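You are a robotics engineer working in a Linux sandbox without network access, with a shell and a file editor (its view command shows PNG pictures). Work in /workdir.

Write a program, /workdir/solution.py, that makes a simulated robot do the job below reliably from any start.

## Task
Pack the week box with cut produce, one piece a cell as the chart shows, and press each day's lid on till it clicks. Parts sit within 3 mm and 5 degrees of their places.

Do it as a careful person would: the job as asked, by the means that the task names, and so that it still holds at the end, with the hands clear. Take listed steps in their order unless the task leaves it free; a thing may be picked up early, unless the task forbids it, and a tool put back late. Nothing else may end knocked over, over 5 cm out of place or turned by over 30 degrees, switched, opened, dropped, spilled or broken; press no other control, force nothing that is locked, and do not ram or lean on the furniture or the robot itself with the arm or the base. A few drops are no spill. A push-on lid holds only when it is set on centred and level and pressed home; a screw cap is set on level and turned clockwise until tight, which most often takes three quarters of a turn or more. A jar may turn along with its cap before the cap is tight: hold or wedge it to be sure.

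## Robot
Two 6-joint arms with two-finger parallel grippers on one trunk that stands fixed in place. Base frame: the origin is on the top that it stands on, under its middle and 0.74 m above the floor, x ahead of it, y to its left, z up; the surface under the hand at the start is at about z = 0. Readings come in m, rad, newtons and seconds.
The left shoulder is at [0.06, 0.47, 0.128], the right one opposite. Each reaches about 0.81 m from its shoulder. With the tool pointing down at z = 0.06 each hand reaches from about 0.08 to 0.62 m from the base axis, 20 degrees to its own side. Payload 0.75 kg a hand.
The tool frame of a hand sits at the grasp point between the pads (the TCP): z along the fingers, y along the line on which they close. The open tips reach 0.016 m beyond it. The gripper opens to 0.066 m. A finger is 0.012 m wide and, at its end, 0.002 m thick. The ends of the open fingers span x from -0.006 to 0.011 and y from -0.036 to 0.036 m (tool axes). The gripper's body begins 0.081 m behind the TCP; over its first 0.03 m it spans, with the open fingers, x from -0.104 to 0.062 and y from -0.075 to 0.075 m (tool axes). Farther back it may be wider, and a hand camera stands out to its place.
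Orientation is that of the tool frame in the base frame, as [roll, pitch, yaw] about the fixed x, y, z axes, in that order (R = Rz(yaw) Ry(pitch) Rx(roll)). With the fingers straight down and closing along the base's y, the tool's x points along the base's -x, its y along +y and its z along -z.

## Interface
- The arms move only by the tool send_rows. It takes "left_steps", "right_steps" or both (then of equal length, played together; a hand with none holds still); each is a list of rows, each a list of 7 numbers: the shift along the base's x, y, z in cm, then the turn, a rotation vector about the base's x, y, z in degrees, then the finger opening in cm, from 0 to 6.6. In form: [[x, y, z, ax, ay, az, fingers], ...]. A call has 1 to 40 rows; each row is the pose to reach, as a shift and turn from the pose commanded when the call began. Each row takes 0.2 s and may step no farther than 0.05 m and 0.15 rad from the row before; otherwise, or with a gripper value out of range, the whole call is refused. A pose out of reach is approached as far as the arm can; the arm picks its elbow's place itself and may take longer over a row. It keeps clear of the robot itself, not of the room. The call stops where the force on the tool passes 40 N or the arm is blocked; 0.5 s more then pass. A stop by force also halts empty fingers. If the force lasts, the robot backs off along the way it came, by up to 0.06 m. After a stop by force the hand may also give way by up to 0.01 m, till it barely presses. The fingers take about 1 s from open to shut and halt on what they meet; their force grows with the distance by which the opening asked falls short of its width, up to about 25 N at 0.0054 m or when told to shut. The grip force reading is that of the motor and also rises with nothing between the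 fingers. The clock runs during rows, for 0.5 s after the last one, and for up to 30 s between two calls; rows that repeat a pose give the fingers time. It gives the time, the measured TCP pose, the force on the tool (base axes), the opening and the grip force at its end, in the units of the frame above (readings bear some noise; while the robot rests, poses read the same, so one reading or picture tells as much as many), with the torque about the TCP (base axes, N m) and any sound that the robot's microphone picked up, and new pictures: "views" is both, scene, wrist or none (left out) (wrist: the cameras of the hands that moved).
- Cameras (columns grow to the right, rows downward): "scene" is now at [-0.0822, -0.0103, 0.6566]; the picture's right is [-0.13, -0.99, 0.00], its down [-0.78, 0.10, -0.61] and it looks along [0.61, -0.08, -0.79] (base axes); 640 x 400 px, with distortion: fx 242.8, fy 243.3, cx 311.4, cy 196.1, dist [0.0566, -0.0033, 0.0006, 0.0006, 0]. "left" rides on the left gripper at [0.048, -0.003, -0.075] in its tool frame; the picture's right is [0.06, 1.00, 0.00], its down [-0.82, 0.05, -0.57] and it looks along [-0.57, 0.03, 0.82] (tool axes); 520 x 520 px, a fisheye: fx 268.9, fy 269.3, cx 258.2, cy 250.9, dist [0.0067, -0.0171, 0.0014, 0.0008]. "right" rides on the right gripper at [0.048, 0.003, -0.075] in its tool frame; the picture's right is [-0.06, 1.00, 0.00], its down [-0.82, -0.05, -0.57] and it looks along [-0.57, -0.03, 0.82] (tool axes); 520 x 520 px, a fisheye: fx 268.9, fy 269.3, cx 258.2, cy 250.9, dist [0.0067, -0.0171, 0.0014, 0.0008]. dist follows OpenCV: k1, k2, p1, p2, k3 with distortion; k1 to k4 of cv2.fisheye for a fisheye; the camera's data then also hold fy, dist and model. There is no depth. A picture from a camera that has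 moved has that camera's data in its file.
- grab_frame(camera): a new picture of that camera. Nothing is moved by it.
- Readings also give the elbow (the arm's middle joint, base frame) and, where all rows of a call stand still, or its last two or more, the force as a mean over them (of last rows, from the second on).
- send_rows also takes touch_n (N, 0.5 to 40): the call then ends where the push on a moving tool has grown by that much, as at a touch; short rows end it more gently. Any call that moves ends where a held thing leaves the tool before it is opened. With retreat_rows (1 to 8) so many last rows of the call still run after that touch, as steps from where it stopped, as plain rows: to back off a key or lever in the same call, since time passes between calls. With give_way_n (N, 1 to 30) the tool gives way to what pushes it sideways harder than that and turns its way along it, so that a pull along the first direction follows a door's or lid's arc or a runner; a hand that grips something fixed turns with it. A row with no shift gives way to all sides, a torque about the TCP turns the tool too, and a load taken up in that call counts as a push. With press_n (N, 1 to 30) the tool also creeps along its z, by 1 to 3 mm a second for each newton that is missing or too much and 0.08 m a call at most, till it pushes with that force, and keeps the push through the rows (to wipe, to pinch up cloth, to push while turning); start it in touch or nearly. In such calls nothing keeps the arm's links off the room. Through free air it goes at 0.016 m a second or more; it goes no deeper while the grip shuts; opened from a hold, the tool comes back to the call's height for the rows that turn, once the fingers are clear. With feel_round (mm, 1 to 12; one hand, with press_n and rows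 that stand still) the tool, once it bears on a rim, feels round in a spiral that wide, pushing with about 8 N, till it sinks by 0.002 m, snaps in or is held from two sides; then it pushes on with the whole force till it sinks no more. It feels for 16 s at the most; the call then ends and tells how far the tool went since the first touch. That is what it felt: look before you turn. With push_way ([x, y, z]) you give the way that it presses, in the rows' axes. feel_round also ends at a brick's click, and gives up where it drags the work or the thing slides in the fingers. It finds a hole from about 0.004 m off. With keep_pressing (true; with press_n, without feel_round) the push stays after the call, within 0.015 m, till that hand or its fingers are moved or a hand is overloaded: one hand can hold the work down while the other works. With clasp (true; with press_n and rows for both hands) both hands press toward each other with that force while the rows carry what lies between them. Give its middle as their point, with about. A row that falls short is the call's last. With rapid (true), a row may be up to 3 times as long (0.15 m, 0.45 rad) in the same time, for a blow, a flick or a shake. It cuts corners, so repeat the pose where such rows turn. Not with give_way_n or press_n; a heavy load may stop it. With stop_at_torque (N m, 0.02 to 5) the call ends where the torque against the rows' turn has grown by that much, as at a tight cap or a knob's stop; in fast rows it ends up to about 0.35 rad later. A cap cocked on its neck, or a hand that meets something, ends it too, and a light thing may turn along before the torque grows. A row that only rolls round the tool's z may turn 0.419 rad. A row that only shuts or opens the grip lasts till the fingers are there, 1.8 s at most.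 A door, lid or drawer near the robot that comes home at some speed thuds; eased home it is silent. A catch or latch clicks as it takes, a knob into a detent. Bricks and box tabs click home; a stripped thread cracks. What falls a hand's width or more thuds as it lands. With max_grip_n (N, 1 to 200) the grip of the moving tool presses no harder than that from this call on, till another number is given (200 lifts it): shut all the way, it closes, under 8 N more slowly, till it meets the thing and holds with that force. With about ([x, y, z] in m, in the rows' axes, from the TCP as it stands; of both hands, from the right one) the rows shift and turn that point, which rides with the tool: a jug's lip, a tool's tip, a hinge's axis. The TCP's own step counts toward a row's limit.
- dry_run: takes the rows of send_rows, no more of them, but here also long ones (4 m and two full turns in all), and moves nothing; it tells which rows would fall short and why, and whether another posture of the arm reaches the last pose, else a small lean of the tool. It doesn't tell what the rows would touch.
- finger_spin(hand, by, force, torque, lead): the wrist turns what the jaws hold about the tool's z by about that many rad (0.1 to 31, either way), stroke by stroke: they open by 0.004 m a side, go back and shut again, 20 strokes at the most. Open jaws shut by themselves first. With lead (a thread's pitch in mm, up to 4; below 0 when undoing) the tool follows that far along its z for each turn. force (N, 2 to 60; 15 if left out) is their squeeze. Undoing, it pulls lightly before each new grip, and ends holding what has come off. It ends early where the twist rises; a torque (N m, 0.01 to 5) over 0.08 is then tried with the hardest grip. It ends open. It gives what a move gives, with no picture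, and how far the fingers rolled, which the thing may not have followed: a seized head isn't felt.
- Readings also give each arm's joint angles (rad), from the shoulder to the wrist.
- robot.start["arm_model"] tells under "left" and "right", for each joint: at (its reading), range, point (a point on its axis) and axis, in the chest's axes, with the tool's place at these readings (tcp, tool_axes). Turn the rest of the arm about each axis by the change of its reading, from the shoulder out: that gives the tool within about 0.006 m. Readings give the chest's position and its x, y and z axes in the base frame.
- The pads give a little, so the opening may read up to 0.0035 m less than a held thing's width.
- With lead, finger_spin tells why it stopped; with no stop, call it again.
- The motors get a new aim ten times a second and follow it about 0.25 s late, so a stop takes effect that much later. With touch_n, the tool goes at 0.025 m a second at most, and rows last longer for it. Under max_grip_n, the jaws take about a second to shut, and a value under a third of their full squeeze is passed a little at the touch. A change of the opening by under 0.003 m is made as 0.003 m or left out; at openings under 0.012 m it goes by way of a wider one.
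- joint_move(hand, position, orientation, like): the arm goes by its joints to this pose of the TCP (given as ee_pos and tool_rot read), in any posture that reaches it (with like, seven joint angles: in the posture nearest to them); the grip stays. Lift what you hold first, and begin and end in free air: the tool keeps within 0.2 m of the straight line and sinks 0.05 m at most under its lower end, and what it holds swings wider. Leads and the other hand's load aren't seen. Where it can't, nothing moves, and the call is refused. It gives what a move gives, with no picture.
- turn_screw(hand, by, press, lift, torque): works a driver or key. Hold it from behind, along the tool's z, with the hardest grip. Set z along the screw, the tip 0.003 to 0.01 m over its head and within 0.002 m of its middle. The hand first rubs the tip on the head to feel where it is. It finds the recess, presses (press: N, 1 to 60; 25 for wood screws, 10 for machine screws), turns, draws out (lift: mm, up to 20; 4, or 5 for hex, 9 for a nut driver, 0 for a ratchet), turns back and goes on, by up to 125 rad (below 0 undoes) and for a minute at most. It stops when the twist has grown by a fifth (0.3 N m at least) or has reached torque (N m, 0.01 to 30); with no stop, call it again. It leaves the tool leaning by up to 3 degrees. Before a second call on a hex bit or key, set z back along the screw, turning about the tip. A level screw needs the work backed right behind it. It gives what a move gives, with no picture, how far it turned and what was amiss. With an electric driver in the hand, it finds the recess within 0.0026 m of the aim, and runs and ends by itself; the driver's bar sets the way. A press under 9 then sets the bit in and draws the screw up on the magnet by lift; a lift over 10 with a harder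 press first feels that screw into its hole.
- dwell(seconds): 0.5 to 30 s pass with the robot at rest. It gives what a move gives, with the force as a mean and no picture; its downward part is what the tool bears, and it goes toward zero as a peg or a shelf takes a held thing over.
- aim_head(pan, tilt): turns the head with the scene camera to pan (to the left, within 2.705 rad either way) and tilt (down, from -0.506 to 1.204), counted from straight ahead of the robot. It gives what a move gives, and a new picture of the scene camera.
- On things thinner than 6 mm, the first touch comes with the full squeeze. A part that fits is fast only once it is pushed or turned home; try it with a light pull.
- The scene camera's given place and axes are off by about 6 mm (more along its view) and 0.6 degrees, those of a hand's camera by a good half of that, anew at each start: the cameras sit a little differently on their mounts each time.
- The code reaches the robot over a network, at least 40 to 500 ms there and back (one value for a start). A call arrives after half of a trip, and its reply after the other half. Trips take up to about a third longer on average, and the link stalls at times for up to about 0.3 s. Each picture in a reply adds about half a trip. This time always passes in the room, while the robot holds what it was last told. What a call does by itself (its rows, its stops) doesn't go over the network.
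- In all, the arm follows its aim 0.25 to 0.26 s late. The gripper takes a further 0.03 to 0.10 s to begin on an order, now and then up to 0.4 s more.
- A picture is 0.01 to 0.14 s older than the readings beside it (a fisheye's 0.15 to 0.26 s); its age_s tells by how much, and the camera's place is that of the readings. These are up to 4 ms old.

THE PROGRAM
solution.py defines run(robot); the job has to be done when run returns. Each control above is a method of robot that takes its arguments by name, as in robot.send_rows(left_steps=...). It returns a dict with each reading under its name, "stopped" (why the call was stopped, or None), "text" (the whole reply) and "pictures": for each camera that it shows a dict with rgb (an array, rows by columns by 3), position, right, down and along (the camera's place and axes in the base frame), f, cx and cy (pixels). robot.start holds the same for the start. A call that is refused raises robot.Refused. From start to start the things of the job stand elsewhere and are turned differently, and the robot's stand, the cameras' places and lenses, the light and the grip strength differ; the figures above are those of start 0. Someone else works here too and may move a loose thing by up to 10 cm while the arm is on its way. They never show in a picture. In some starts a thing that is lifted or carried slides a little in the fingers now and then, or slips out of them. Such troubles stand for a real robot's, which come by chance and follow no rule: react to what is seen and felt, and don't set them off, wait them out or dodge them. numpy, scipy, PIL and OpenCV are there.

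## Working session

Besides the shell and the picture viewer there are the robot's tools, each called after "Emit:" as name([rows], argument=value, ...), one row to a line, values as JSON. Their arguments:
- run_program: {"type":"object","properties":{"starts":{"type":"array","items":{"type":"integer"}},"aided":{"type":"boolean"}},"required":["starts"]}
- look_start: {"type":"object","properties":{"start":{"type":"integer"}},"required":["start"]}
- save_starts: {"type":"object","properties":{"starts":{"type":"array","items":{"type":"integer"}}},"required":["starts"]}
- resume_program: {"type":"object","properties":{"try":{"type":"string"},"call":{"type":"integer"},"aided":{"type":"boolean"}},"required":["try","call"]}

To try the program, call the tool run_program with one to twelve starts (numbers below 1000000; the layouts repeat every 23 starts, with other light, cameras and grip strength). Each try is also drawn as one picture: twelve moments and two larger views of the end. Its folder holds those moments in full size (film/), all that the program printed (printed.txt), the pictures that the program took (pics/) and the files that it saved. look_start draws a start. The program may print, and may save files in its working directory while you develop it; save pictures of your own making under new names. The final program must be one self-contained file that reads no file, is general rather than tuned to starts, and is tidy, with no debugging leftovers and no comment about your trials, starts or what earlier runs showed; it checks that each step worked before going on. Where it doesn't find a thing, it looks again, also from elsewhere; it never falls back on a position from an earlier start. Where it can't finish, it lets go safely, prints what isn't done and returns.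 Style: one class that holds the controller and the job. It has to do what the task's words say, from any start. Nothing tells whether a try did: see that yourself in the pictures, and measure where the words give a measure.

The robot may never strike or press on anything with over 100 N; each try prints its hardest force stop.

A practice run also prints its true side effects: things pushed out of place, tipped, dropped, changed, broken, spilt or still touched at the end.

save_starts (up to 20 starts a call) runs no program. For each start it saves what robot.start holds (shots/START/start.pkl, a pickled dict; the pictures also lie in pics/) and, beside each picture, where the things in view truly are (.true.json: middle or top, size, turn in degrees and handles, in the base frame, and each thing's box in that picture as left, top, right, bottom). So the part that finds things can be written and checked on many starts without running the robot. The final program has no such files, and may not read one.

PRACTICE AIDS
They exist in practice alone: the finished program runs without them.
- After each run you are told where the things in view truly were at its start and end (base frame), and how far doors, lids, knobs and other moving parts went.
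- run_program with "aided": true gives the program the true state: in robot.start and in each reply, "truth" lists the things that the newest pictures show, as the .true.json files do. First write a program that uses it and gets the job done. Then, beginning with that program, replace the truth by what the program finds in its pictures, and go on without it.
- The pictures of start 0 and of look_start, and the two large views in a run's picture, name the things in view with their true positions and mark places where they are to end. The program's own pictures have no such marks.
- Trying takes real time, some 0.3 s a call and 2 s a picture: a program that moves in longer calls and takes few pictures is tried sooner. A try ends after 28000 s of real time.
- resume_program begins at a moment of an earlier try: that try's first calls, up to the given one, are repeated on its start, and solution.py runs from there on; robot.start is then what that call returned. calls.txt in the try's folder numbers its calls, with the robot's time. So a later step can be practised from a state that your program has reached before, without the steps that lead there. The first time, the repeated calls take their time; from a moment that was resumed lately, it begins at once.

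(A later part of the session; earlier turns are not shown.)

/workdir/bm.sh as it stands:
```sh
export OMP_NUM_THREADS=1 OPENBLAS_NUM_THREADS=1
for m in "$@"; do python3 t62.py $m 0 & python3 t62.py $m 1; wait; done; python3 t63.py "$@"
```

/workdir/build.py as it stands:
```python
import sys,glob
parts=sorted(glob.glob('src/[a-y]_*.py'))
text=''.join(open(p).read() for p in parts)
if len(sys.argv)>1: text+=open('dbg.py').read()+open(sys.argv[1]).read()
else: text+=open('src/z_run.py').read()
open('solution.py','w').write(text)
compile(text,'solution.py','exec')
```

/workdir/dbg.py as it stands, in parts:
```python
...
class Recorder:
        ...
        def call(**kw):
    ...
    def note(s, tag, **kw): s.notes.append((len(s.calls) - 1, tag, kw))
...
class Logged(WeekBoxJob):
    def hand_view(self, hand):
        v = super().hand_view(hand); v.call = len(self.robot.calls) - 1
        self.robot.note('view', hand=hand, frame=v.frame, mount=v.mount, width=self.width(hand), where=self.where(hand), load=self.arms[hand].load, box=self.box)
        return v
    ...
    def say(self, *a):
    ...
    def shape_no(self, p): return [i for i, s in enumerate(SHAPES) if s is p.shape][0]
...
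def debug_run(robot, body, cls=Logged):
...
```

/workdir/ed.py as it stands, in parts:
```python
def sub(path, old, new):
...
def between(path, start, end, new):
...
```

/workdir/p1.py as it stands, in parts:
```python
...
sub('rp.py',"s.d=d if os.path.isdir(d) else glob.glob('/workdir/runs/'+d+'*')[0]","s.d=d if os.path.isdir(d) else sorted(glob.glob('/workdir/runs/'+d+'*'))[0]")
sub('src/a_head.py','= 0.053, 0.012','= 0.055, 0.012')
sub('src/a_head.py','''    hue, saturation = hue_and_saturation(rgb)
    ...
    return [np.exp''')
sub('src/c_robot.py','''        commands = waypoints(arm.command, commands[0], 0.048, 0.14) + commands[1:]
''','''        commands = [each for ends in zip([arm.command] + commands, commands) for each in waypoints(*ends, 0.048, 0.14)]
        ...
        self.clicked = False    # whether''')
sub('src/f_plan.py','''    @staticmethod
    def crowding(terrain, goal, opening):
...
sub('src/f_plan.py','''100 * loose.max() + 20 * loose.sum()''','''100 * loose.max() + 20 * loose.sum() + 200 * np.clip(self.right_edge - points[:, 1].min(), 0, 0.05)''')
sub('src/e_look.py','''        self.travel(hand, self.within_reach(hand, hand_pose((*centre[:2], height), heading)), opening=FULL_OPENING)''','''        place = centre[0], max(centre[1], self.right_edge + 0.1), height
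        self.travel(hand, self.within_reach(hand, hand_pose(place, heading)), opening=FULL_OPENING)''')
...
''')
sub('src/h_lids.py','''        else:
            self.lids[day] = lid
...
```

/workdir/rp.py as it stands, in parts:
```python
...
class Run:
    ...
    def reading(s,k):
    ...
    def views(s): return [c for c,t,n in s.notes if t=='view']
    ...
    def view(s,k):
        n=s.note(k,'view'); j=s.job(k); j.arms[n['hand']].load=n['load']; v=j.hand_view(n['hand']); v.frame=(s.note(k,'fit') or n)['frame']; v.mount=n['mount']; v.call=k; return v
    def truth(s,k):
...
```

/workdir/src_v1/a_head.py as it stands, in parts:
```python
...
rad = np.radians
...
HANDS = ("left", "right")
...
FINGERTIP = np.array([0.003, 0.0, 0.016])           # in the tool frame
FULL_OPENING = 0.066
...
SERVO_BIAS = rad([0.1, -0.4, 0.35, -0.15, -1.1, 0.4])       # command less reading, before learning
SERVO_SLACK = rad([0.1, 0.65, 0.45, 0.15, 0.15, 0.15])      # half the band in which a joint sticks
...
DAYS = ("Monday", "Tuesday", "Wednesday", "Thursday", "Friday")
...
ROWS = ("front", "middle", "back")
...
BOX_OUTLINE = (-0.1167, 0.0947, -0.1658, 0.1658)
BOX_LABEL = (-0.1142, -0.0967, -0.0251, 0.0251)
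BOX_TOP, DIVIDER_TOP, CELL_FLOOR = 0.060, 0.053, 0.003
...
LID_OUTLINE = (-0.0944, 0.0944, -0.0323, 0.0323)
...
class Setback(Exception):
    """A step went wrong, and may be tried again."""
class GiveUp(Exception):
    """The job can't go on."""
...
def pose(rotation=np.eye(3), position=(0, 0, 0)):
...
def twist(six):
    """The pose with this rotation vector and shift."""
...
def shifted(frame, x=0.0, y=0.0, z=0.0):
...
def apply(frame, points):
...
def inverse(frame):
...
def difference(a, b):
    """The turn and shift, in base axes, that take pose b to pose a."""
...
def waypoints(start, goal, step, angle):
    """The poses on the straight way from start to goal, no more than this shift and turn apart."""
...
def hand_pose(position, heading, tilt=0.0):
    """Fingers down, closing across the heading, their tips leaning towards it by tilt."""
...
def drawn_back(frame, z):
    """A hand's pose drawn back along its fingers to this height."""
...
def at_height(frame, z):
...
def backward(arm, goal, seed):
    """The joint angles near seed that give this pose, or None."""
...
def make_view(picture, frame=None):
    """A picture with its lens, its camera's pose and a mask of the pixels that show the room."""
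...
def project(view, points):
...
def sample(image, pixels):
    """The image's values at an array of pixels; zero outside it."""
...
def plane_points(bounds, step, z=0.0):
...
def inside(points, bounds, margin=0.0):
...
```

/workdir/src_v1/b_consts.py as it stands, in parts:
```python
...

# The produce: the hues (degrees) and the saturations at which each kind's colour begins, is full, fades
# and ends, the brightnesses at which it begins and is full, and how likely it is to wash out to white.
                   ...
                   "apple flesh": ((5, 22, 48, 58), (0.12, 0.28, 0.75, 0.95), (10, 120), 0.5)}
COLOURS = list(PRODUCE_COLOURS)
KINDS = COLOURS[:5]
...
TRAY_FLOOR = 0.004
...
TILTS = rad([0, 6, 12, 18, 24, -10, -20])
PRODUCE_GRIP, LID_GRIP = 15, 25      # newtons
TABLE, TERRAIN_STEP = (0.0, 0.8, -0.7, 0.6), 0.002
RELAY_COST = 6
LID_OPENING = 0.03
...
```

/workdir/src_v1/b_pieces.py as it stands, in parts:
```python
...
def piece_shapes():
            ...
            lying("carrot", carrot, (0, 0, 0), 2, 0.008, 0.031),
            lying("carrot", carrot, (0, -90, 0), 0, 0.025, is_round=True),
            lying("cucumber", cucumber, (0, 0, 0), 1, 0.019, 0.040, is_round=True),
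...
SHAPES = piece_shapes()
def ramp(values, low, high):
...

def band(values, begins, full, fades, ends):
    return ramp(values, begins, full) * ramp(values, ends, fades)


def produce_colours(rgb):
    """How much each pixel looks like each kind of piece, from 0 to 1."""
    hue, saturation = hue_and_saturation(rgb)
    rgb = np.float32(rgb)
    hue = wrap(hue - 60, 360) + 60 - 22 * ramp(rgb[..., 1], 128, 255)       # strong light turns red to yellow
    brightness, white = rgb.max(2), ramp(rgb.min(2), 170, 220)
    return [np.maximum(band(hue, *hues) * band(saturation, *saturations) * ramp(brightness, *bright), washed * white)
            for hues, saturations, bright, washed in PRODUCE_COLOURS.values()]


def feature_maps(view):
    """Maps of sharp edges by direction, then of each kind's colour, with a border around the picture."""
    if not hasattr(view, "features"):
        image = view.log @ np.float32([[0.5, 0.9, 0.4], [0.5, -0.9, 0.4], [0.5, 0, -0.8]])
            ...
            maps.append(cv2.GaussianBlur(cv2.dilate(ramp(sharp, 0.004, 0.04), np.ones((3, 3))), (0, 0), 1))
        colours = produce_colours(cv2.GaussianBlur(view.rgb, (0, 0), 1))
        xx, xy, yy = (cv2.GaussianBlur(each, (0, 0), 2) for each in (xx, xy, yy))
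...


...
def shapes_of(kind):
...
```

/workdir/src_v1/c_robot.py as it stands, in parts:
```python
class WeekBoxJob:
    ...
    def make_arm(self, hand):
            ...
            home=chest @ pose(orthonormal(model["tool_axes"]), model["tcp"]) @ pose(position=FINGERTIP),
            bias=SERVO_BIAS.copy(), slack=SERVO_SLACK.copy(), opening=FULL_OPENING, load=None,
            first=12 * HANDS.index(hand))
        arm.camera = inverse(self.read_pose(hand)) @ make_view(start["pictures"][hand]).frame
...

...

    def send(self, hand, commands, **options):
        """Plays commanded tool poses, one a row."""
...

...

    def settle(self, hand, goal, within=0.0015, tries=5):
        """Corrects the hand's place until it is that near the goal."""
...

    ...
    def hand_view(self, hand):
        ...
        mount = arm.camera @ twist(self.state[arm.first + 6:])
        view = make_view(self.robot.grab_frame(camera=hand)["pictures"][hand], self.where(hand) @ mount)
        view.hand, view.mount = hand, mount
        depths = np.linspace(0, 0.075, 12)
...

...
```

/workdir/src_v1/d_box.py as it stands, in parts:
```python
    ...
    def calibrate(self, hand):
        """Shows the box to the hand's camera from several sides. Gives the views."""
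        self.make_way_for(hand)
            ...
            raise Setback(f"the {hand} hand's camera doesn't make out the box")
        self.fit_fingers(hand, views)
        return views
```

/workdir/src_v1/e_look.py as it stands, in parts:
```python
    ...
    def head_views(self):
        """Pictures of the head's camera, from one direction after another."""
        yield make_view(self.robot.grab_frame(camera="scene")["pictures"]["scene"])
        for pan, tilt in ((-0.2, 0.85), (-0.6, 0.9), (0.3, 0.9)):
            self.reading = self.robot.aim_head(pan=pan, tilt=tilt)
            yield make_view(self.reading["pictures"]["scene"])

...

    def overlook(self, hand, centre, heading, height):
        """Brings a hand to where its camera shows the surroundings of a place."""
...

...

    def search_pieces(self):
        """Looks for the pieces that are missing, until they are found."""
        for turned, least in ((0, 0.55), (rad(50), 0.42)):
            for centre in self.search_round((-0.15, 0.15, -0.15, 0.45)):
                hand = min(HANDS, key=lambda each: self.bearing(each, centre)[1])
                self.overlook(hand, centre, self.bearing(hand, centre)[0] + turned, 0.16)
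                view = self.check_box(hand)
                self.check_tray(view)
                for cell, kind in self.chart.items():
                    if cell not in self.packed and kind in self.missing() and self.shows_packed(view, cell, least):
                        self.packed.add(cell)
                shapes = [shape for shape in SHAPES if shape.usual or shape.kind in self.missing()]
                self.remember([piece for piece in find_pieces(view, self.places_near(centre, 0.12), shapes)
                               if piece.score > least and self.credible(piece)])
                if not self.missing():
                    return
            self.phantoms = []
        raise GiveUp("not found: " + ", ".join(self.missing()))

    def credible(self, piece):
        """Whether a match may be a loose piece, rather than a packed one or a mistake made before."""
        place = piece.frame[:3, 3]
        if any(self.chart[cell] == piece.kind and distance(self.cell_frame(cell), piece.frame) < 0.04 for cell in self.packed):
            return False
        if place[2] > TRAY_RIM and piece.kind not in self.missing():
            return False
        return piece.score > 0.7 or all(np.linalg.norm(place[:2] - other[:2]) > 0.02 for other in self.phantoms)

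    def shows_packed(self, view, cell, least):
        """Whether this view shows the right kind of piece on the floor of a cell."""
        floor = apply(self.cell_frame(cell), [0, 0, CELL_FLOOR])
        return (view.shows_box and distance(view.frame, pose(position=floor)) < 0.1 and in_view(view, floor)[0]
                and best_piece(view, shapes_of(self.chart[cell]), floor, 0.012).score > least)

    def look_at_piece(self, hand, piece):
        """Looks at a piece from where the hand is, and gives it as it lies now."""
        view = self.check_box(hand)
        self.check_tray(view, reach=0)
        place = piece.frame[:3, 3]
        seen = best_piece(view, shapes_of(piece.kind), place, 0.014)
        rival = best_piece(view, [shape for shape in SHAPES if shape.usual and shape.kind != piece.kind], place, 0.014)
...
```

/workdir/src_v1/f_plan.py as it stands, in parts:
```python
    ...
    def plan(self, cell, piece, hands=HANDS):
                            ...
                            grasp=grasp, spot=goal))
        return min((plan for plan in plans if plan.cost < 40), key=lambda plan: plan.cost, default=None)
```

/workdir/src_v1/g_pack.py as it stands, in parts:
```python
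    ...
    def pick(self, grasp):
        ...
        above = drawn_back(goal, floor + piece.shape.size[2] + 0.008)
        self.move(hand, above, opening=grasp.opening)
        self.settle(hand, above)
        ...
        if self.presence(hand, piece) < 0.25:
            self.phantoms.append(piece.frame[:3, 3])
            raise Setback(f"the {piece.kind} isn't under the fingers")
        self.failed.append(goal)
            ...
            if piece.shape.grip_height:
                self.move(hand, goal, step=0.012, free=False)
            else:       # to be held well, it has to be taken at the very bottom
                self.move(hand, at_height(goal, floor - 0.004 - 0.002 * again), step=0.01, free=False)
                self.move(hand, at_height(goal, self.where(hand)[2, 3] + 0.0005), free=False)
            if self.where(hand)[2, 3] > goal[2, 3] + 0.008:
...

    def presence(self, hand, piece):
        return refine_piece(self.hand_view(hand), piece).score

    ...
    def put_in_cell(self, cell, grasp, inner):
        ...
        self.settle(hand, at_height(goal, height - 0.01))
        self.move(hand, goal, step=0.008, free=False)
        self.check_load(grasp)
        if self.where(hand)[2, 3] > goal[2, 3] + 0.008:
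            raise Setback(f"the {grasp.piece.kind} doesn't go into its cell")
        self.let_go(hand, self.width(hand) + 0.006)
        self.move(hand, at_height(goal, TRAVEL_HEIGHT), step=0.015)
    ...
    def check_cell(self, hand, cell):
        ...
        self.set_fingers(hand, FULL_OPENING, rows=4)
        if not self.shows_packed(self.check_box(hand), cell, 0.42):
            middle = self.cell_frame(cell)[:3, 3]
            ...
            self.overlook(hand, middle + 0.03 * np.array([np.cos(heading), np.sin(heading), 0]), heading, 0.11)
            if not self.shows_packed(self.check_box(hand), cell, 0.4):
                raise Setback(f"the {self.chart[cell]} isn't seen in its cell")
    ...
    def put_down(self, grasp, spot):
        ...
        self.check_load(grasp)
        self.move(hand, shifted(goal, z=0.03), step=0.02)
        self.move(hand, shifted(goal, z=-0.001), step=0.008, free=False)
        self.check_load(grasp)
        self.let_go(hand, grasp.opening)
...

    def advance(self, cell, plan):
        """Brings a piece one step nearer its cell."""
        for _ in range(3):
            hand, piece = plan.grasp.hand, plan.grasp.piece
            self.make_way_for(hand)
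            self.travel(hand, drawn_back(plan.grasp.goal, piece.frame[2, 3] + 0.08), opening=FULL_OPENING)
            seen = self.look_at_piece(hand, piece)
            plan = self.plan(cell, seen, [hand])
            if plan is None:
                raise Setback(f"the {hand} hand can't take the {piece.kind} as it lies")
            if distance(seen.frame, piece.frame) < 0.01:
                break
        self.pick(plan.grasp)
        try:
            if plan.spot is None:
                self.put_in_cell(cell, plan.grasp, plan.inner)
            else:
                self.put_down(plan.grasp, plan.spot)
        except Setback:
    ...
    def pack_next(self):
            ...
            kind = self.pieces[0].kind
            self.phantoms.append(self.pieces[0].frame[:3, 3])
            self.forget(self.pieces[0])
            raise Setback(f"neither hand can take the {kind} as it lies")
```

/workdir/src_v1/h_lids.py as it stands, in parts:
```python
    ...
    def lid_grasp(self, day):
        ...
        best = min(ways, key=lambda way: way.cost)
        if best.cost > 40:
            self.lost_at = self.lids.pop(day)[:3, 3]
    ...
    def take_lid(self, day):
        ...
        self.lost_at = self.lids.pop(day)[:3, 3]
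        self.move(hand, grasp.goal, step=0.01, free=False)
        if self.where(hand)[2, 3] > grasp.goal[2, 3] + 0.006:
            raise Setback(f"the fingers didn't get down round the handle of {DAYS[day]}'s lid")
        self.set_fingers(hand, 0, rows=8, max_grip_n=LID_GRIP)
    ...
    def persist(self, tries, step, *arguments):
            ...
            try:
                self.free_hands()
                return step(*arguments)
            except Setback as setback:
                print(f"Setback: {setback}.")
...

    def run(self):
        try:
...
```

View /workdir/v/a.png

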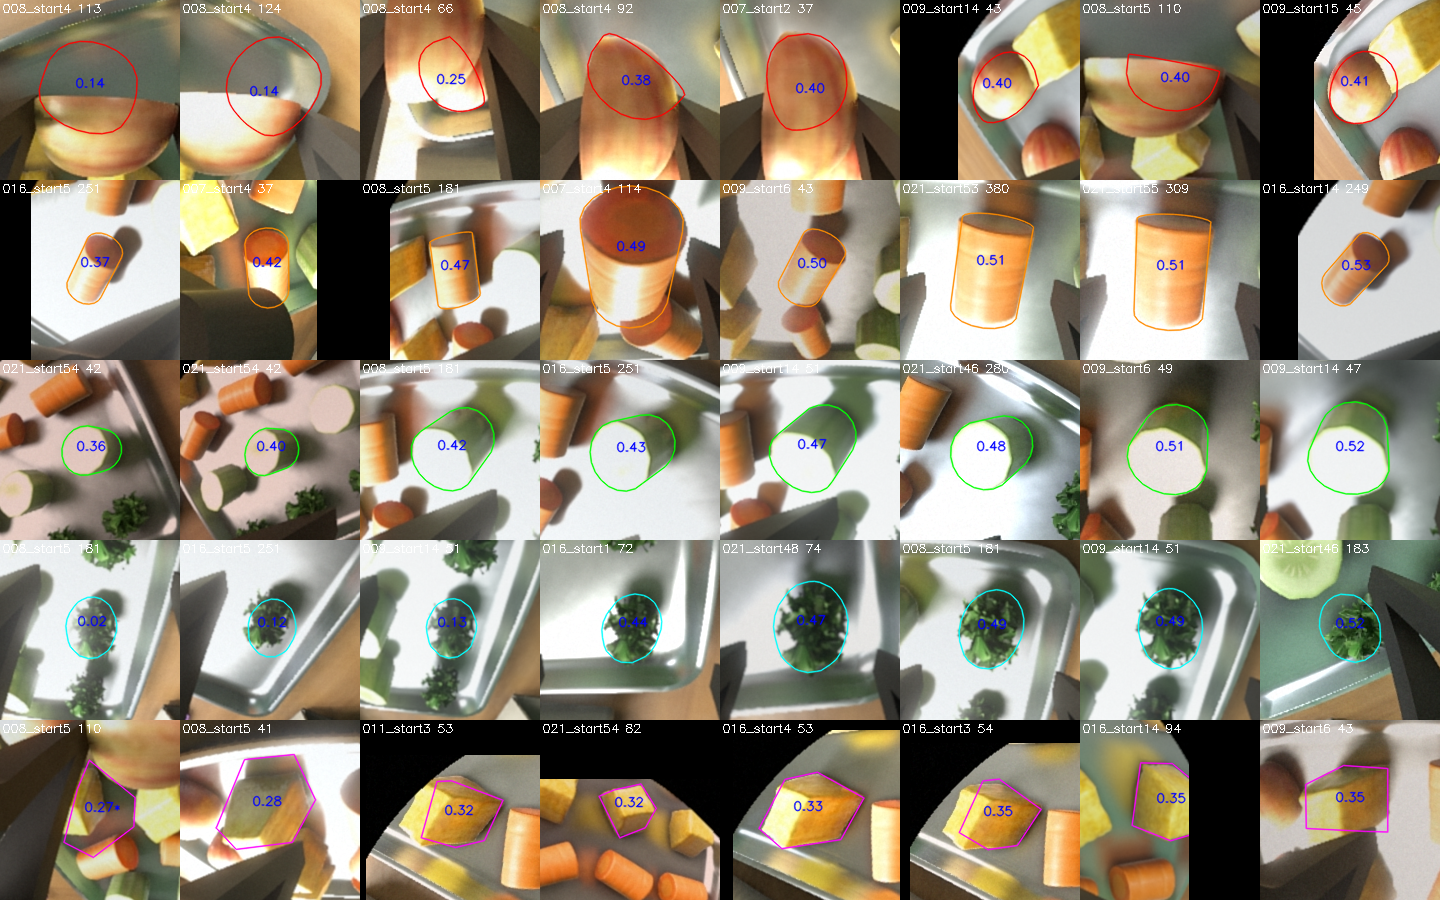

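```bash
cd /workdir && python3 t65.py band false
```

```text
(no output)
```

View /workdir/v/a.png

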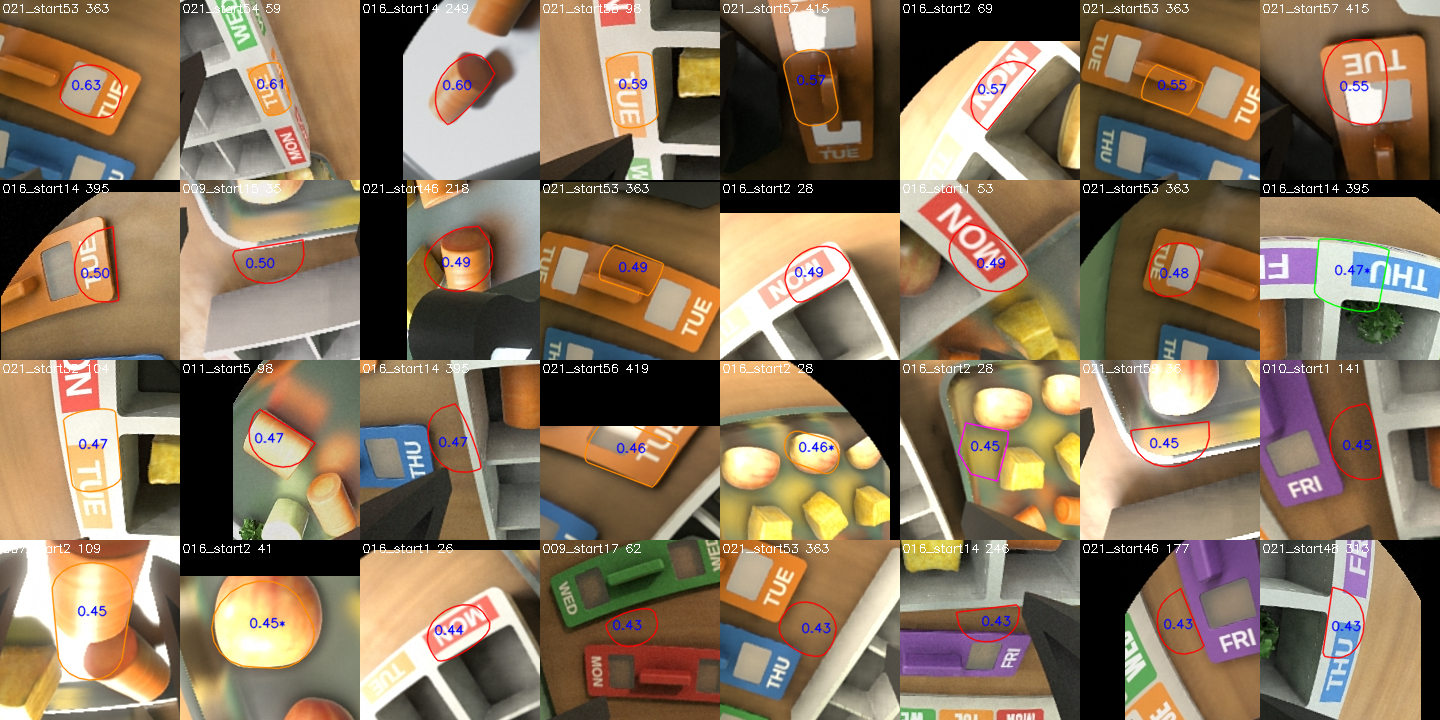

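```bash
cd /workdir && python3 - <<'E'
from rp import *
for d in sorted(glob.glob('runs/01[1-6]*')+glob.glob('runs/021*')):
    try: calls,notes=pickle.load(open(d+'/log.pkl','rb'))
    except: continue
    says=[(c,n['text']) for c,t,n in notes if t=='say']; picks=[(c,s) for c,s in says if s.startswith('pick')]
    for k,(n,kw,r) in enumerate(calls):
        if 'left the tool' in str(r.get('stopped')):
            h='left' if 'left_steps' in kw else 'right'; p=[x for x in picks if x[0]<k]
            print(d[5:],'of',len(picks),'#',len(p),k,h,p[-1][1].split()[2] if p else '', 'calls since',k-p[-1][0] if p else '',r[h+'_ee_pos'],r['stopped'][8:18],len(kw[h+'_steps']))
    for c,s in says:
        if 'left the fingers' in s or 'isn\'t where' in s or 'under the fingers' in s: print('      ',d[5:],c,s[:60])
E
```

```text
011_start1 of 6 # 6 127 left carrot calls since 6 [0.3423, 0.1109, 0.0945] in row 6 ( 9
011_start3 of 10 # 10 192 left kale calls since 7 [0.5024, 0.189, 0.0831] in row 4 ( 9
011_start5 of 11 # 11 204 left pineapple calls since 6 [0.296, 0.171, 0.1015] in row 5 ( 9
016_start2 of 25 # 21 366 left pineapple calls since 8 [0.3019, 0.2279, 0.123] in row 9 ( 9
       016_start4 553 SETBACK Friday's lid isn't where it was
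016_start5 of 26 # 7 149 left cucumber calls since 5 [0.4211, 0.1783, 0.112] in row 8 ( 9
016_start5 of 26 # 24 441 left cucumber calls since 6 [0.4184, 0.2495, 0.1135] in row 9 ( 9
       016_start5 251 SETBACK the kale isn't where it was
021_start48 of 25 # 21 387 left pineapple calls since 5 [0.2988, 0.2327, 0.0936] in row 5 ( 9
       021_start48 260 SETBACK the kale isn't where it was
021_start53 of 31 # 15 281 left carrot calls since 5 [0.2798, 0.17, 0.1067] in row 8 ( 9
021_start53 of 31 # 22 435 left carrot calls since 7 [0.1729, 0.1217, 0.1029] in row 7 ( 10
       021_start53 300 SETBACK the carrot isn't where it was
       021_start53 455 SETBACK the carrot isn't where it was
       021_start53 504 SETBACK the carrot isn't where it was
021_start57 of 27 # 20 369 right carrot calls since 7 [0.1635, 0.1028, 0.0969] in row 7 ( 9
       021_start57 682 SETBACK the carrot isn't where it was
       021_start57 852 SETBACK the carrot isn't where it was
```

```bash
cd /workdir && cat ed.py && cat > p2.py <<'E'
from ed import *
between('src/b_consts.py','# The produce: the hues','COLOURS = list(PRODUCE_COLOURS)','''# The produce's colours, from shade to glare. For each of these levels of green: the least and the most by
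# which red exceeds green, the same for green over blue (in hundredths of a log), and how usual that level is.
GREEN_LEVELS = (40, 110, 200, 238)
PRODUCE_COLOURS = {
    "apple": ((32, 72, 0, 50, 0.9), (26, 62, 8, 50, 1), (0, 28, 0, 42, 0.9), (-3, 6, -14, 28, 0.55)),
    "carrot": ((33, 66, 18, 92, 0.9), (34, 60, 32, 96, 1), (6, 30, 16, 60, 1), (-2, 8, -8, 40, 0.35)),
    "cucumber": ((-18, -3, 20, 43, 0.3), (-17, -3, 20, 43, 0.9), (-10, -1, 8, 35, 1), (-5, 2, -14, 26, 0.85)),
    "kale": ((-55, -8, 5, 85, 1), (-50, -6, 2, 80, 1), (-40, -6, 2, 70, 0.6), (-30, -6, 2, 50, 0)),
    "pineapple": ((9, 32, 44, 112, 0.6), (8, 31, 42, 115, 1), (0, 17, 35, 108, 1), (-2, 6, 2, 85, 0.8)),
    "apple flesh": ((8, 22, 38, 57, 0.9), (8, 20, 38, 56, 1), (5, 15, 30, 48, 1), (-2, 5, -10, 28, 0.55)),
    "carrot end": ((33, 66, 18, 92, 0.9), (30, 60, 32, 96, 1), (4, 30, 15, 60, 1), (-2, 8, -10, 45, 0.7))}
''')
sub('src/b_pieces.py','0, 0.025, is_round=True),','0, 0.025, is_round=True, colour="carrot end"),')
between('src/b_pieces.py','def band(values','def feature_maps','''def produce_colours(rgb):
    """How much each pixel of a white-balanced picture looks like each colour of the produce, from 0 to 1."""
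    log = 100 * np.log(rgb + 12)
    red, yellow, level = log[..., 0] - log[..., 1], log[..., 1] - log[..., 2], np.uint8(np.minimum(rgb[..., 1], 255))
    colours = []
    for rows in PRODUCE_COLOURS.values():
        *limits, usual = (np.float32(np.interp(np.arange(256), GREEN_LEVELS, column))[level] for column in zip(*rows))
        colours.append(usual * ramp(np.minimum(red - limits[0], limits[1] - red), -6, 0)
                       * ramp(np.minimum(yellow - limits[2], limits[3] - yellow), -12, 0))
    return colours


''')
sub('src/b_pieces.py','cv2.GaussianBlur(view.rgb, (0, 0), 1))','cv2.GaussianBlur(view.rgb / view.white, (0, 0), 1))')
sub('src/c_robot.py','opening=FULL_OPENING, load=None,\n            first=12 * HANDS.index(hand))','opening=FULL_OPENING, load=None,\n            was_stopped=False, white=np.ones(3, np.float32), first=12 * HANDS.index(hand))')
sub('src/c_robot.py','view.hand, view.mount = hand, mount','view.hand, view.mount, view.white = hand, mount, arm.white')
sub('src/d_box.py','''        self.fit_fingers(hand, views)
        return views
''','''        self.fit_fingers(hand, views)
        cells = apply(self.box, plane_points((-0.08, 0.08, -0.15, 0.15), 0.01, BOX_TOP).reshape(-1, 3))
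        greys = np.float32(np.vstack([sample(view.rgb, project(view, cells))[in_view(view, cells)] for view in views])) + 1
        self.arms[hand].white = np.median(greys / greys[:, 1:2], axis=0)
''')
sub('src/d_box.py','"""Shows the box to the hand\'s camera from several sides. Gives the views."""','"""Shows the empty box to the hand\'s camera from several sides. Its white gives the camera\'s colour cast."""')
E
python3 p2.py && grep -n "GREEN_LEVELS\|^COLOURS" src/*.py | head; time bash bm.sh new
```

```text
def sub(path, old, new):
    path='/workdir/'+path; s=open(path).read(); assert s.count(old)==1,(path,s.count(old),old); open(path,'w').write(s.replace(old,new))
def between(path, start, end, new):
    path='/workdir/'+path; s=open(path).read(); a=s.index(start); b=s.index(end,a) if end else len(s); open(path,'w').write(s[:a]+new+s[b:])
src/b_consts.py:10:GREEN_LEVELS = (40, 110, 200, 238)
src/b_consts.py:19:COLOURS = list(PRODUCE_COLOURS)
src/b_pieces.py:61:        *limits, usual = (np.float32(np.interp(np.arange(256), GREEN_LEVELS, column))[level] for column in zip(*rows))
== new
tray   n172 13 38 57 78 rival>  2 | n194 42 52 66 84 rival>  2 | n168 35 44 68 87 rival>  0 | n123 44 57 68 77 rival>  0 | n229 27 34 51 80 rival>  5 |
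odd                              | n 14 53 54 55 61 rival>  0 |                           |                           |                           |
cell   n 25 46 48 51 67 rival>  7 | n 25 67 70 76 86 rival>  0 | n 47 65 76 80 87 rival>  0 | n 25 65 68 73 79 rival>  0 | n 25 57 61 69 80 rival>  0 |
empty  n 25 max 24 p90 21         | n 43 max 22 p90 17         | n 36 max 25 p90 23         | n 21 max  6 p90  2         | n 20 max 19 p90 17         |
false  >.4: 16 >.5:  2 >.6: 0 m57 | >.4: 12 >.5:  6 >.6: 3 m64 | >.4:  2 >.5:  0 >.6: 0 m47 | >.4:  2 >.5:  0 >.6: 0 m43 | >.4:  2 >.5:  0 >.6: 0 m46 |
wrong  >.4:  3 >.5:  1 >.6: 0 m59 | >.4:  3 >.5:  0 >.6: 0 m46 |                           |                           |                           |
real	4m26.050s
user	7m16.892s
sys	0m19.285s
```

```bash
cd /workdir && cat > p3.py <<'E'
from ed import *
between('src/c_robot.py','    def send(self','    def settle(self','''    def call(self, control, **arguments):
        """Uses one of the robot's controls, and listens for a lid's click."""
        try:
            reply = control(**arguments)
        except self.robot.Refused as refusal:
            raise Setback(f"a call was refused: {refusal}") from None
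        self.clicked |= any(sound in str(reply.get("heard")) for sound in ("snap", "click"))
        return reply

    def send(self, hand, commands, **options):
        """Plays commanded tool poses, one a row. False if a touch has ended them."""
        arm = self.arms[hand]
        commands = [each for ends in zip([arm.command] + commands, commands) for each in waypoints(*ends, 0.048, 0.14)]
        for first in range(0, len(commands), 40):
            steps = [difference(command, arm.command) for command in commands[first:first + 40]]
            rows = [np.r_[100 * step[3:], np.degrees(step[:3]), 100 * arm.opening].tolist() for step in steps]
            before = self.read_pose(hand)
            self.reading = self.call(self.robot.send_rows, **{hand + "_steps": rows}, **options)
            stopped = self.reading["stopped"]
            if stopped:
                arm.was_stopped = True
                if "as much as was asked" in stopped:
                    arm.command = shifted(arm.command, *difference(self.read_pose(hand), before)[3:])
                    return False
                arm.command = self.read_pose(hand) @ pose(position=-FINGERTIP)
                raise Setback(stopped.split(";")[0])
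            if "out of reach" in self.reading["text"]:
                arm.command, arm.was_stopped = self.command_for(arm, self.read_angles(hand)), True
                raise Setback(f"the {hand} hand fell short of its aim")
            arm.command = commands[first + len(rows) - 1]
        return True

    def move(self, hand, *goals, step=0.03, opening=None, free=True, **options):
        """Goes through these poses in straight lines, taking up each joint's slack on the way.

        Where it ends in free air, the miss improves the next command. False if a touch has ended it."""
        arm, offsets = self.arms[hand], self.offsets(hand)
        if opening is not None:
            arm.opening = min(opening, FULL_OPENING)
        angles, start = self.read_angles(hand), self.where(hand)
        direction, commands = np.zeros(6), []
        for goal in goals:
            way = waypoints(start, goal, step, 0.085)
            for waypoint in way:
                reached = backward(arm, waypoint, angles + offsets)
                if reached is None:
                    raise Setback(f"the {hand} hand can't reach {goal[:3, 3].round(3)}")
                change = reached - offsets - angles
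                direction = np.where(np.abs(change) > rad(0.08) / len(way), np.sign(change), direction)
                angles = reached - offsets
                commands.append(self.command_for(arm, angles + arm.slack * direction))
            start = goal
        commands += [commands[-1], commands[-1], self.command_for(arm, angles)]
        arrived = self.send(hand, commands, **options)
        if free and arm.was_stopped:        # a stop leaves the commanded pose only roughly known
            arm.command, arm.was_stopped = shifted(arm.command, *difference(self.where(hand), goals[-1])[3:]), False
        elif free:
            miss = np.clip(angles - self.read_angles(hand), -rad(1), rad(1)) * np.abs(direction)
            arm.bias = np.clip(arm.bias + 0.5 * miss, SERVO_BIAS - rad(2.5), SERVO_BIAS + rad(2.5))
            arm.slack = np.clip(arm.slack + 0.08 * miss * direction, 0.3 * SERVO_SLACK, 2 * SERVO_SLACK)
        return arrived

    def lower(self, hand, goal):
        """Goes gently down to a pose, or until something is in the way. Gives the height that is left.

        The joints' friction can feel like a touch, so it goes on for as long as it gets anywhere."""
        left = np.inf
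        for _ in range(5):
            arrived = self.move(hand, goal, step=0.006, free=False, touch_n=TOUCH)
            before, left = left, self.where(hand)[2, 3] - goal[2, 3]
            if arrived or left < 0.004 or left > before - 0.002:
                break
        return left

''')
sub('src/c_robot.py','make_view(self.robot.grab_frame(camera=hand)["pictures"][hand], self.where(hand) @ mount)','make_view(self.call(self.robot.grab_frame, camera=hand)["pictures"][hand], self.where(hand) @ mount)')
sub('src/e_look.py','make_view(self.robot.grab_frame(camera="scene")["pictures"]["scene"])','make_view(self.call(self.robot.grab_frame, camera="scene")["pictures"]["scene"])')
sub('src/e_look.py','self.robot.aim_head(pan=pan, tilt=tilt)','self.call(self.robot.aim_head, pan=pan, tilt=tilt)')
sub('src/b_consts.py','PRODUCE_GRIP, LID_GRIP = 15, 25      # newtons','PRODUCE_GRIP, LID_GRIP = 15, 25      # newtons\nTOUCH = 15                          # newtons; the tray is thin')
between('src/e_look.py','    def search_pieces(self)','    def shows_packed','''    def search_pieces(self):
        """Looks for the pieces that are missing, until they are found."""
        for turned in rad([0, 50]):
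            for centre in self.search_round((-0.15, 0.15, -0.15, 0.45)):
                hand = min(HANDS, key=lambda each: self.bearing(each, centre)[1])
                self.overlook(hand, centre, self.bearing(hand, centre)[0] + turned, 0.16)
                view = self.check_box(hand)
                self.check_tray(view)
                for cell, kind in self.chart.items():
                    if cell not in self.packed and kind in self.missing() and self.shows_packed(view, cell):
                        self.packed.add(cell)
                shapes = [shape for shape in SHAPES if shape.usual or shape.kind in self.missing()]
                for piece in find_pieces(view, self.places_near(centre, 0.12), shapes):
                    self.weigh_up(view, piece)
                if not self.missing():
                    return
            self.phantoms = []
        raise GiveUp("not found: " + ", ".join(self.missing()))

    def weigh_up(self, view, piece):
        """Takes a match for a known piece, or for a missing one if a second look from nearby bears that out."""
        for other in self.pieces:
            if other.kind == piece.kind and distance(other.frame, piece.frame) < 0.025:
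                if piece.score > 0.6:
                    other.shape, other.frame = piece.shape, piece.frame
                return
        if piece.kind in self.missing() and piece.score > self.least_score(view, piece):
            grasps = [grasp for hand in HANDS for grasp in self.grasps(hand, piece) if grasp.cost < HOPELESS]
            seen = grasps and self.look_at_piece(min(grasps, key=lambda grasp: grasp.cost))
            if seen and seen.score > 0.42 and distance(seen.frame, piece.frame) < 0.012:
                self.pieces.append(seen)
            else:
                self.phantoms.append(piece.frame[:3, 3])

    def least_score(self, view, piece):
        """How clear a match has to be at its place. Packed pieces, labels and lids can pass for loose pieces."""
        place, eye = apply(piece.frame, [0, 0, piece.shape.size[2] / 2]), view.frame[:3, 3]
        if any(self.chart[cell] == piece.kind and distance(self.cell_frame(cell), piece.frame) < 0.04 for cell in self.packed):
            return np.inf
        sight = apply(inverse(self.box), np.linspace(place, eye, 60))
        among_cells = inside(sight[0], BOX_CELLS)
        if (not among_cells and (inside(sight, BOX_OUTLINE) & (sight[:, 2] < BOX_TOP + 0.02)).any()
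                or any(inside(apply(inverse(lid), place), LID_OUTLINE, 0.012) for lid in self.lids.values())
                or any(np.linalg.norm(place[:2] - other[:2]) < 0.02 for other in self.phantoms)):
            return 0.72
        return 0.4 if self.floor_at(place) == TRAY_FLOOR else 0.48

''')
between('src/e_look.py','    def shows_packed',None,'''    def shows_packed(self, view, cell):
        """Whether this view shows the right kind of piece on the floor of a cell."""
        floor = apply(self.cell_frame(cell), [0, 0, CELL_FLOOR])
        return (view.shows_box and distance(view.frame, pose(position=floor)) < 0.1 and in_view(view, floor)[0]
                and best_piece(view, shapes_of(self.chart[cell]), floor, 0.012).score > 0.4)

    def look_at_piece(self, grasp):
        """Brings the hand above a grasp and looks at its piece. Gives it as it lies now, or None."""
        hand, piece, place = grasp.hand, grasp.piece, grasp.piece.frame[:3, 3]
        self.make_way_for(hand)
        self.travel(hand, drawn_back(grasp.goal, place[2] + LOOK_HEIGHT), opening=FULL_OPENING)
        view = self.check_box(hand)
        self.check_tray(view, reach=0)
        seen = best_piece(view, shapes_of(piece.kind), place, 0.014)
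        rival = best_piece(view, [shape for shape in SHAPES if shape.usual and shape.kind != piece.kind], place, 0.014)
        least = 0.33 if distance(seen.frame, piece.frame) < 0.008 else 0.42
        return seen if seen.score > max(least, rival.score - 0.08) else None
''')
sub('src/a_head.py','BOX_LABEL = (','BOX_CELLS = (-0.092, 0.092, -0.162, 0.162)\nBOX_LABEL = (')
sub('src/b_consts.py','RELAY_COST = 6','RELAY_COST, HOPELESS = 6, 40        # costs of plans\nLOOK_HEIGHT = 0.08                  # of the fingertips, above what a piece lies on')
sub('src/f_plan.py','plan.cost < 40','plan.cost < HOPELESS'); sub('src/h_lids.py','best.cost > 40','best.cost > HOPELESS')
sub('src/g_pack.py','self.move(hand, above, opening=grasp.opening)','self.travel(hand, above, height=floor + LOOK_HEIGHT - 0.005, opening=grasp.opening)')
sub('src/g_pack.py','''                self.move(hand, goal, step=0.012, free=False)
            else:       # to be held well, it has to be taken at the very bottom
                self.move(hand, at_height(goal, floor - 0.004 - 0.002 * again), step=0.01, free=False)
''','''                self.lower(hand, goal)
            else:       # to be held well, it has to be taken at the very bottom
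                self.lower(hand, at_height(goal, floor - 0.004 - 0.002 * again))
''')
sub('src/g_pack.py','''        self.move(hand, goal, step=0.008, free=False)
        self.check_load(grasp)
        if self.where(hand)[2, 3] > goal[2, 3] + 0.008:
            raise Setback(f"the {grasp.piece.kind} doesn't go into its cell")
''','''        if self.lower(hand, goal) > 0.008:
            raise Setback(f"the {grasp.piece.kind} doesn't go into its cell")
        self.check_load(grasp)
''')
sub('src/g_pack.py','self.shows_packed(self.check_box(hand), cell, 0.42)','self.shows_packed(self.check_box(hand), cell)')
sub('src/g_pack.py','self.shows_packed(self.check_box(hand), cell, 0.4)','self.shows_packed(self.check_box(hand), cell)')
sub('src/g_pack.py','''        self.move(hand, shifted(goal, z=0.03), step=0.02)
        self.move(hand, shifted(goal, z=-0.001), step=0.008, free=False)
''','''        self.move(hand, shifted(goal, z=0.055))
        if self.lower(hand, shifted(goal, z=-0.001)) > 0.012:
            self.pieces = []        # what is known of the tray is wrong
            raise Setback(f"something lies where the {piece.kind} was to be set down")
''')
between('src/g_pack.py','    def advance(self','        self.pick(plan.grasp)','''    def advance(self, cell, plan):
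        """Brings a piece one step nearer its cell."""
        for _ in range(3):
            hand, piece = plan.grasp.hand, plan.grasp.piece
            seen = self.look_at_piece(plan.grasp)
            self.forget(piece)
            if seen is None:
                raise Setback(f"the {piece.kind} isn't where it was")
            self.pieces.append(seen)
            plan = self.plan(cell, seen, [hand])
            if plan is None:
                raise Setback(f"the {hand} hand can't take the {piece.kind} as it lies")
            if distance(seen.frame, piece.frame) < 0.01:
                break
        else:
            self.dismiss(seen)
            raise Setback(f"the {piece.kind} is seen at a new place each time")
''')
sub('src/e_look.py','''    def overlook(self''','''    def dismiss(self, piece):
        """Forgets a piece that seems to have been a mistake."""
        self.forget(piece)
        self.phantoms.append(piece.frame[:3, 3])

    def overlook(self''')
sub('src/g_pack.py','''            self.phantoms.append(self.pieces[0].frame[:3, 3])
            self.forget(self.pieces[0])
''','''            self.dismiss(self.pieces[0])
''')
sub('src/g_pack.py','''            self.phantoms.append(piece.frame[:3, 3])
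            raise Setback(f"the {piece.kind} isn't under''','''            raise Setback(f"the {piece.kind} isn't under''')
sub('src/g_pack.py','''                self.phantoms.append(piece.frame[:3, 3])
''','''                self.dismiss(piece)
''')
sub('src/h_lids.py','''        self.move(hand, grasp.goal, step=0.01, free=False)
        if self.where(hand)[2, 3] > grasp.goal[2, 3] + 0.006:
''','''        if self.lower(hand, grasp.goal) > 0.006:
''')
sub('src/h_lids.py','self.move(hand, grasp.goal, step=0.01, free=False)','self.lower(hand, grasp.goal)')
between('dbg.py','    def look_at_piece','    def presence','''    def look_at_piece(self, grasp):
        seen = super().look_at_piece(grasp); hand, piece = grasp.hand, grasp.piece
        if seen is None: self.say('look', hand, piece.kind, 'none'); return
        self.robot.note('look', hand=hand, kind=piece.kind, was=piece.frame, seen=(seen.kind, self.shape_no(seen), seen.frame, seen.score))
        self.say('look', hand, piece.kind, '%s %.2f off %.0f' % ('' if seen.shape.usual else '*%d' % self.shape_no(seen), seen.score, 1000 * distance(seen.frame, piece.frame)))
        return seen
    def weigh_up(self, view, piece):
        if piece.kind in self.missing() and all(distance(o.frame, piece.frame) > .025 for o in self.pieces) and piece.score > .38: self.say('cand', piece.kind, self.shape_no(piece), piece.frame[:3, 3].round(3), '%.2f/%.2f' % (piece.score, self.least_score(view, piece)))
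        super().weigh_up(view, piece)
    def lower(self, hand, goal):
        left = super().lower(hand, goal); self.robot.note('lower', left=left, hand=hand); return left
''')
sub('dbg.py',"load=self.arms[hand].load, box=self.box)","load=self.arms[hand].load, box=self.box, white=v.white)")
sub('rp.py',"v.call=k; return v","v.call=k; v.white=n.get('white',v.white); return v")
E
python3 p3.py && python3 build.py e8.py && python3 -c "import solution" && sed -n '/def pick/,/def presence/p' src/g_pack.py
```

```text
    def pick(self, grasp):
        """Takes a piece and lifts it to the height at which it is carried."""
        hand, goal, piece = grasp.hand, grasp.goal, grasp.piece
        floor = piece.frame[2, 3]
        above = drawn_back(goal, floor + piece.shape.size[2] + 0.008)
        self.travel(hand, above, height=floor + LOOK_HEIGHT - 0.005, opening=grasp.opening)
        self.settle(hand, above)
        self.forget(piece)
        if self.presence(hand, piece) < 0.25:
            raise Setback(f"the {piece.kind} isn't under the fingers")
        self.failed.append(goal)
        for again in range(2):
            if piece.shape.grip_height:
                self.lower(hand, goal)
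            else:       # to be held well, it has to be taken at the very bottom
                self.lower(hand, at_height(goal, floor - 0.004 - 0.002 * again))
                self.move(hand, at_height(goal, self.where(hand)[2, 3] + 0.0005), free=False)
            if self.where(hand)[2, 3] > goal[2, 3] + 0.008:
                raise Setback(f"the fingers didn't get down round the {piece.kind}")
            self.set_fingers(hand, 0, rows=8, max_grip_n=PRODUCE_GRIP)
            width = self.width(hand)
            if 0.015 < width < grasp.opening - 0.002 and (grasp.width is None or abs(width - grasp.width) < 0.006):
                break
            self.set_fingers(hand, grasp.opening)
            if width < 0.005:
                self.dismiss(piece)
            if again or piece.shape.grip_height or width < 0.015:
                raise Setback(f"the grip on the {piece.kind} is {1000 * width:.0f} mm wide")
        grasp.held, grasp.hang = width, self.where(hand)[2, 3] - floor
        self.arms[hand].load = apply(inverse(self.where(hand)) @ piece.frame, piece.shape.points * 1.15)
        self.rise(hand, max(CARRY_HEIGHT, floor + 0.03) + grasp.hang)
        self.check_load(grasp)
        self.failed.pop()

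    def presence(self, hand, piece):
```

```bash
cd /workdir && cat > p4.py <<'E'
from ed import *
sub('src/g_pack.py','''        self.forget(piece)
        if self.presence(hand, piece) < 0.25:
''','''        self.forget(piece)
        if self.presence(hand, piece) < 0.25:
            self.dismiss(piece)
''')
sub('src/g_pack.py','''            self.forget(piece)
            if seen is None:
                raise Setback(f"the {piece.kind} isn't where it was")
            self.pieces.append(seen)
''','''            if seen is None:
                self.dismiss(piece)
                self.failed.append(plan.grasp.goal)
                raise Setback(f"the {piece.kind} isn't where it was")
            self.forget(piece)
            self.pieces.append(seen)
''')
between('src/h_lids.py','    def run(self):','        try:\n            self.free_hands()\n            for hand','''    def pack(self):
        self.persist(3, self.prepare)
        for _ in range(4 * len(self.chart)):
            if self.packed != self.chart.keys():
                self.persist(12, self.pack_next)

    def close_full_days(self):
        for day in range(len(DAYS)):
            if all((day, row) in self.packed for row in range(len(ROWS))):
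                self.persist(8, self.close, day)

    def run(self):
        for stage in (self.pack, self.close_full_days):
            try:
                stage()
            except GiveUp as reason:
                print(f"Giving up: {reason}.")
''')
E
python3 p4.py; cat > e12.py <<'E'
import builtins
class Clumsy(Logged):
    drops=0
    def pick(self, grasp):
        super().pick(grasp)
        if not hasattr(self,'rng'): self.rng=np.random.default_rng(int(1e5*abs(self.robot.start['left_ee_pos'][1]))+SEED); self.dropped=[]
        hand=grasp.hand
        if self.drops<7 and self.rng.random()<.3:
            self.drops+=1; here=self.where(hand); u=self.rng.random(); what='tray'
            if u<TABLE_SHARE:
                x=self.rng.uniform(-.17,.02); to=apply(self.box,[x,self.rng.uniform(.1,.17) if x<-.14 else BOX_OUTLINE[3]+.03,0]); what='table'
                to=self.within_reach(hand,hand_pose((*to[:2],here[2,3]),self.bearing(hand,to)[0]+self.rng.uniform(-.8,.8),grasp.tilt)); self.move(hand,to); self.lost_at=to[:3,3]
            else:
                try: self.move(hand,self.within_reach(hand,here@twist(np.r_[self.rng.uniform(-.45,.45,2),0,0,0,0])),free=False)
                except Setback: pass
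            self.say('DROP',what,grasp.piece.kind,self.where(hand)[:3,3].round(3)); self.let_go(hand,FULL_OPENING); raise Setback('dropped')
    def close_full_days(self): pass
SEED=1; TABLE_SHARE=.3
def run(robot):
    def body(j):
        j.run(); j.robot.grab_frame(camera='scene')
    p=builtins.print; globals()['print']=lambda *a: None if str(a[0]).startswith(('Setback','Not done')) else p(*a)
    debug_run(robot,body,Clumsy)
E
python3 build.py e12.py
```

```text
(no output)
```

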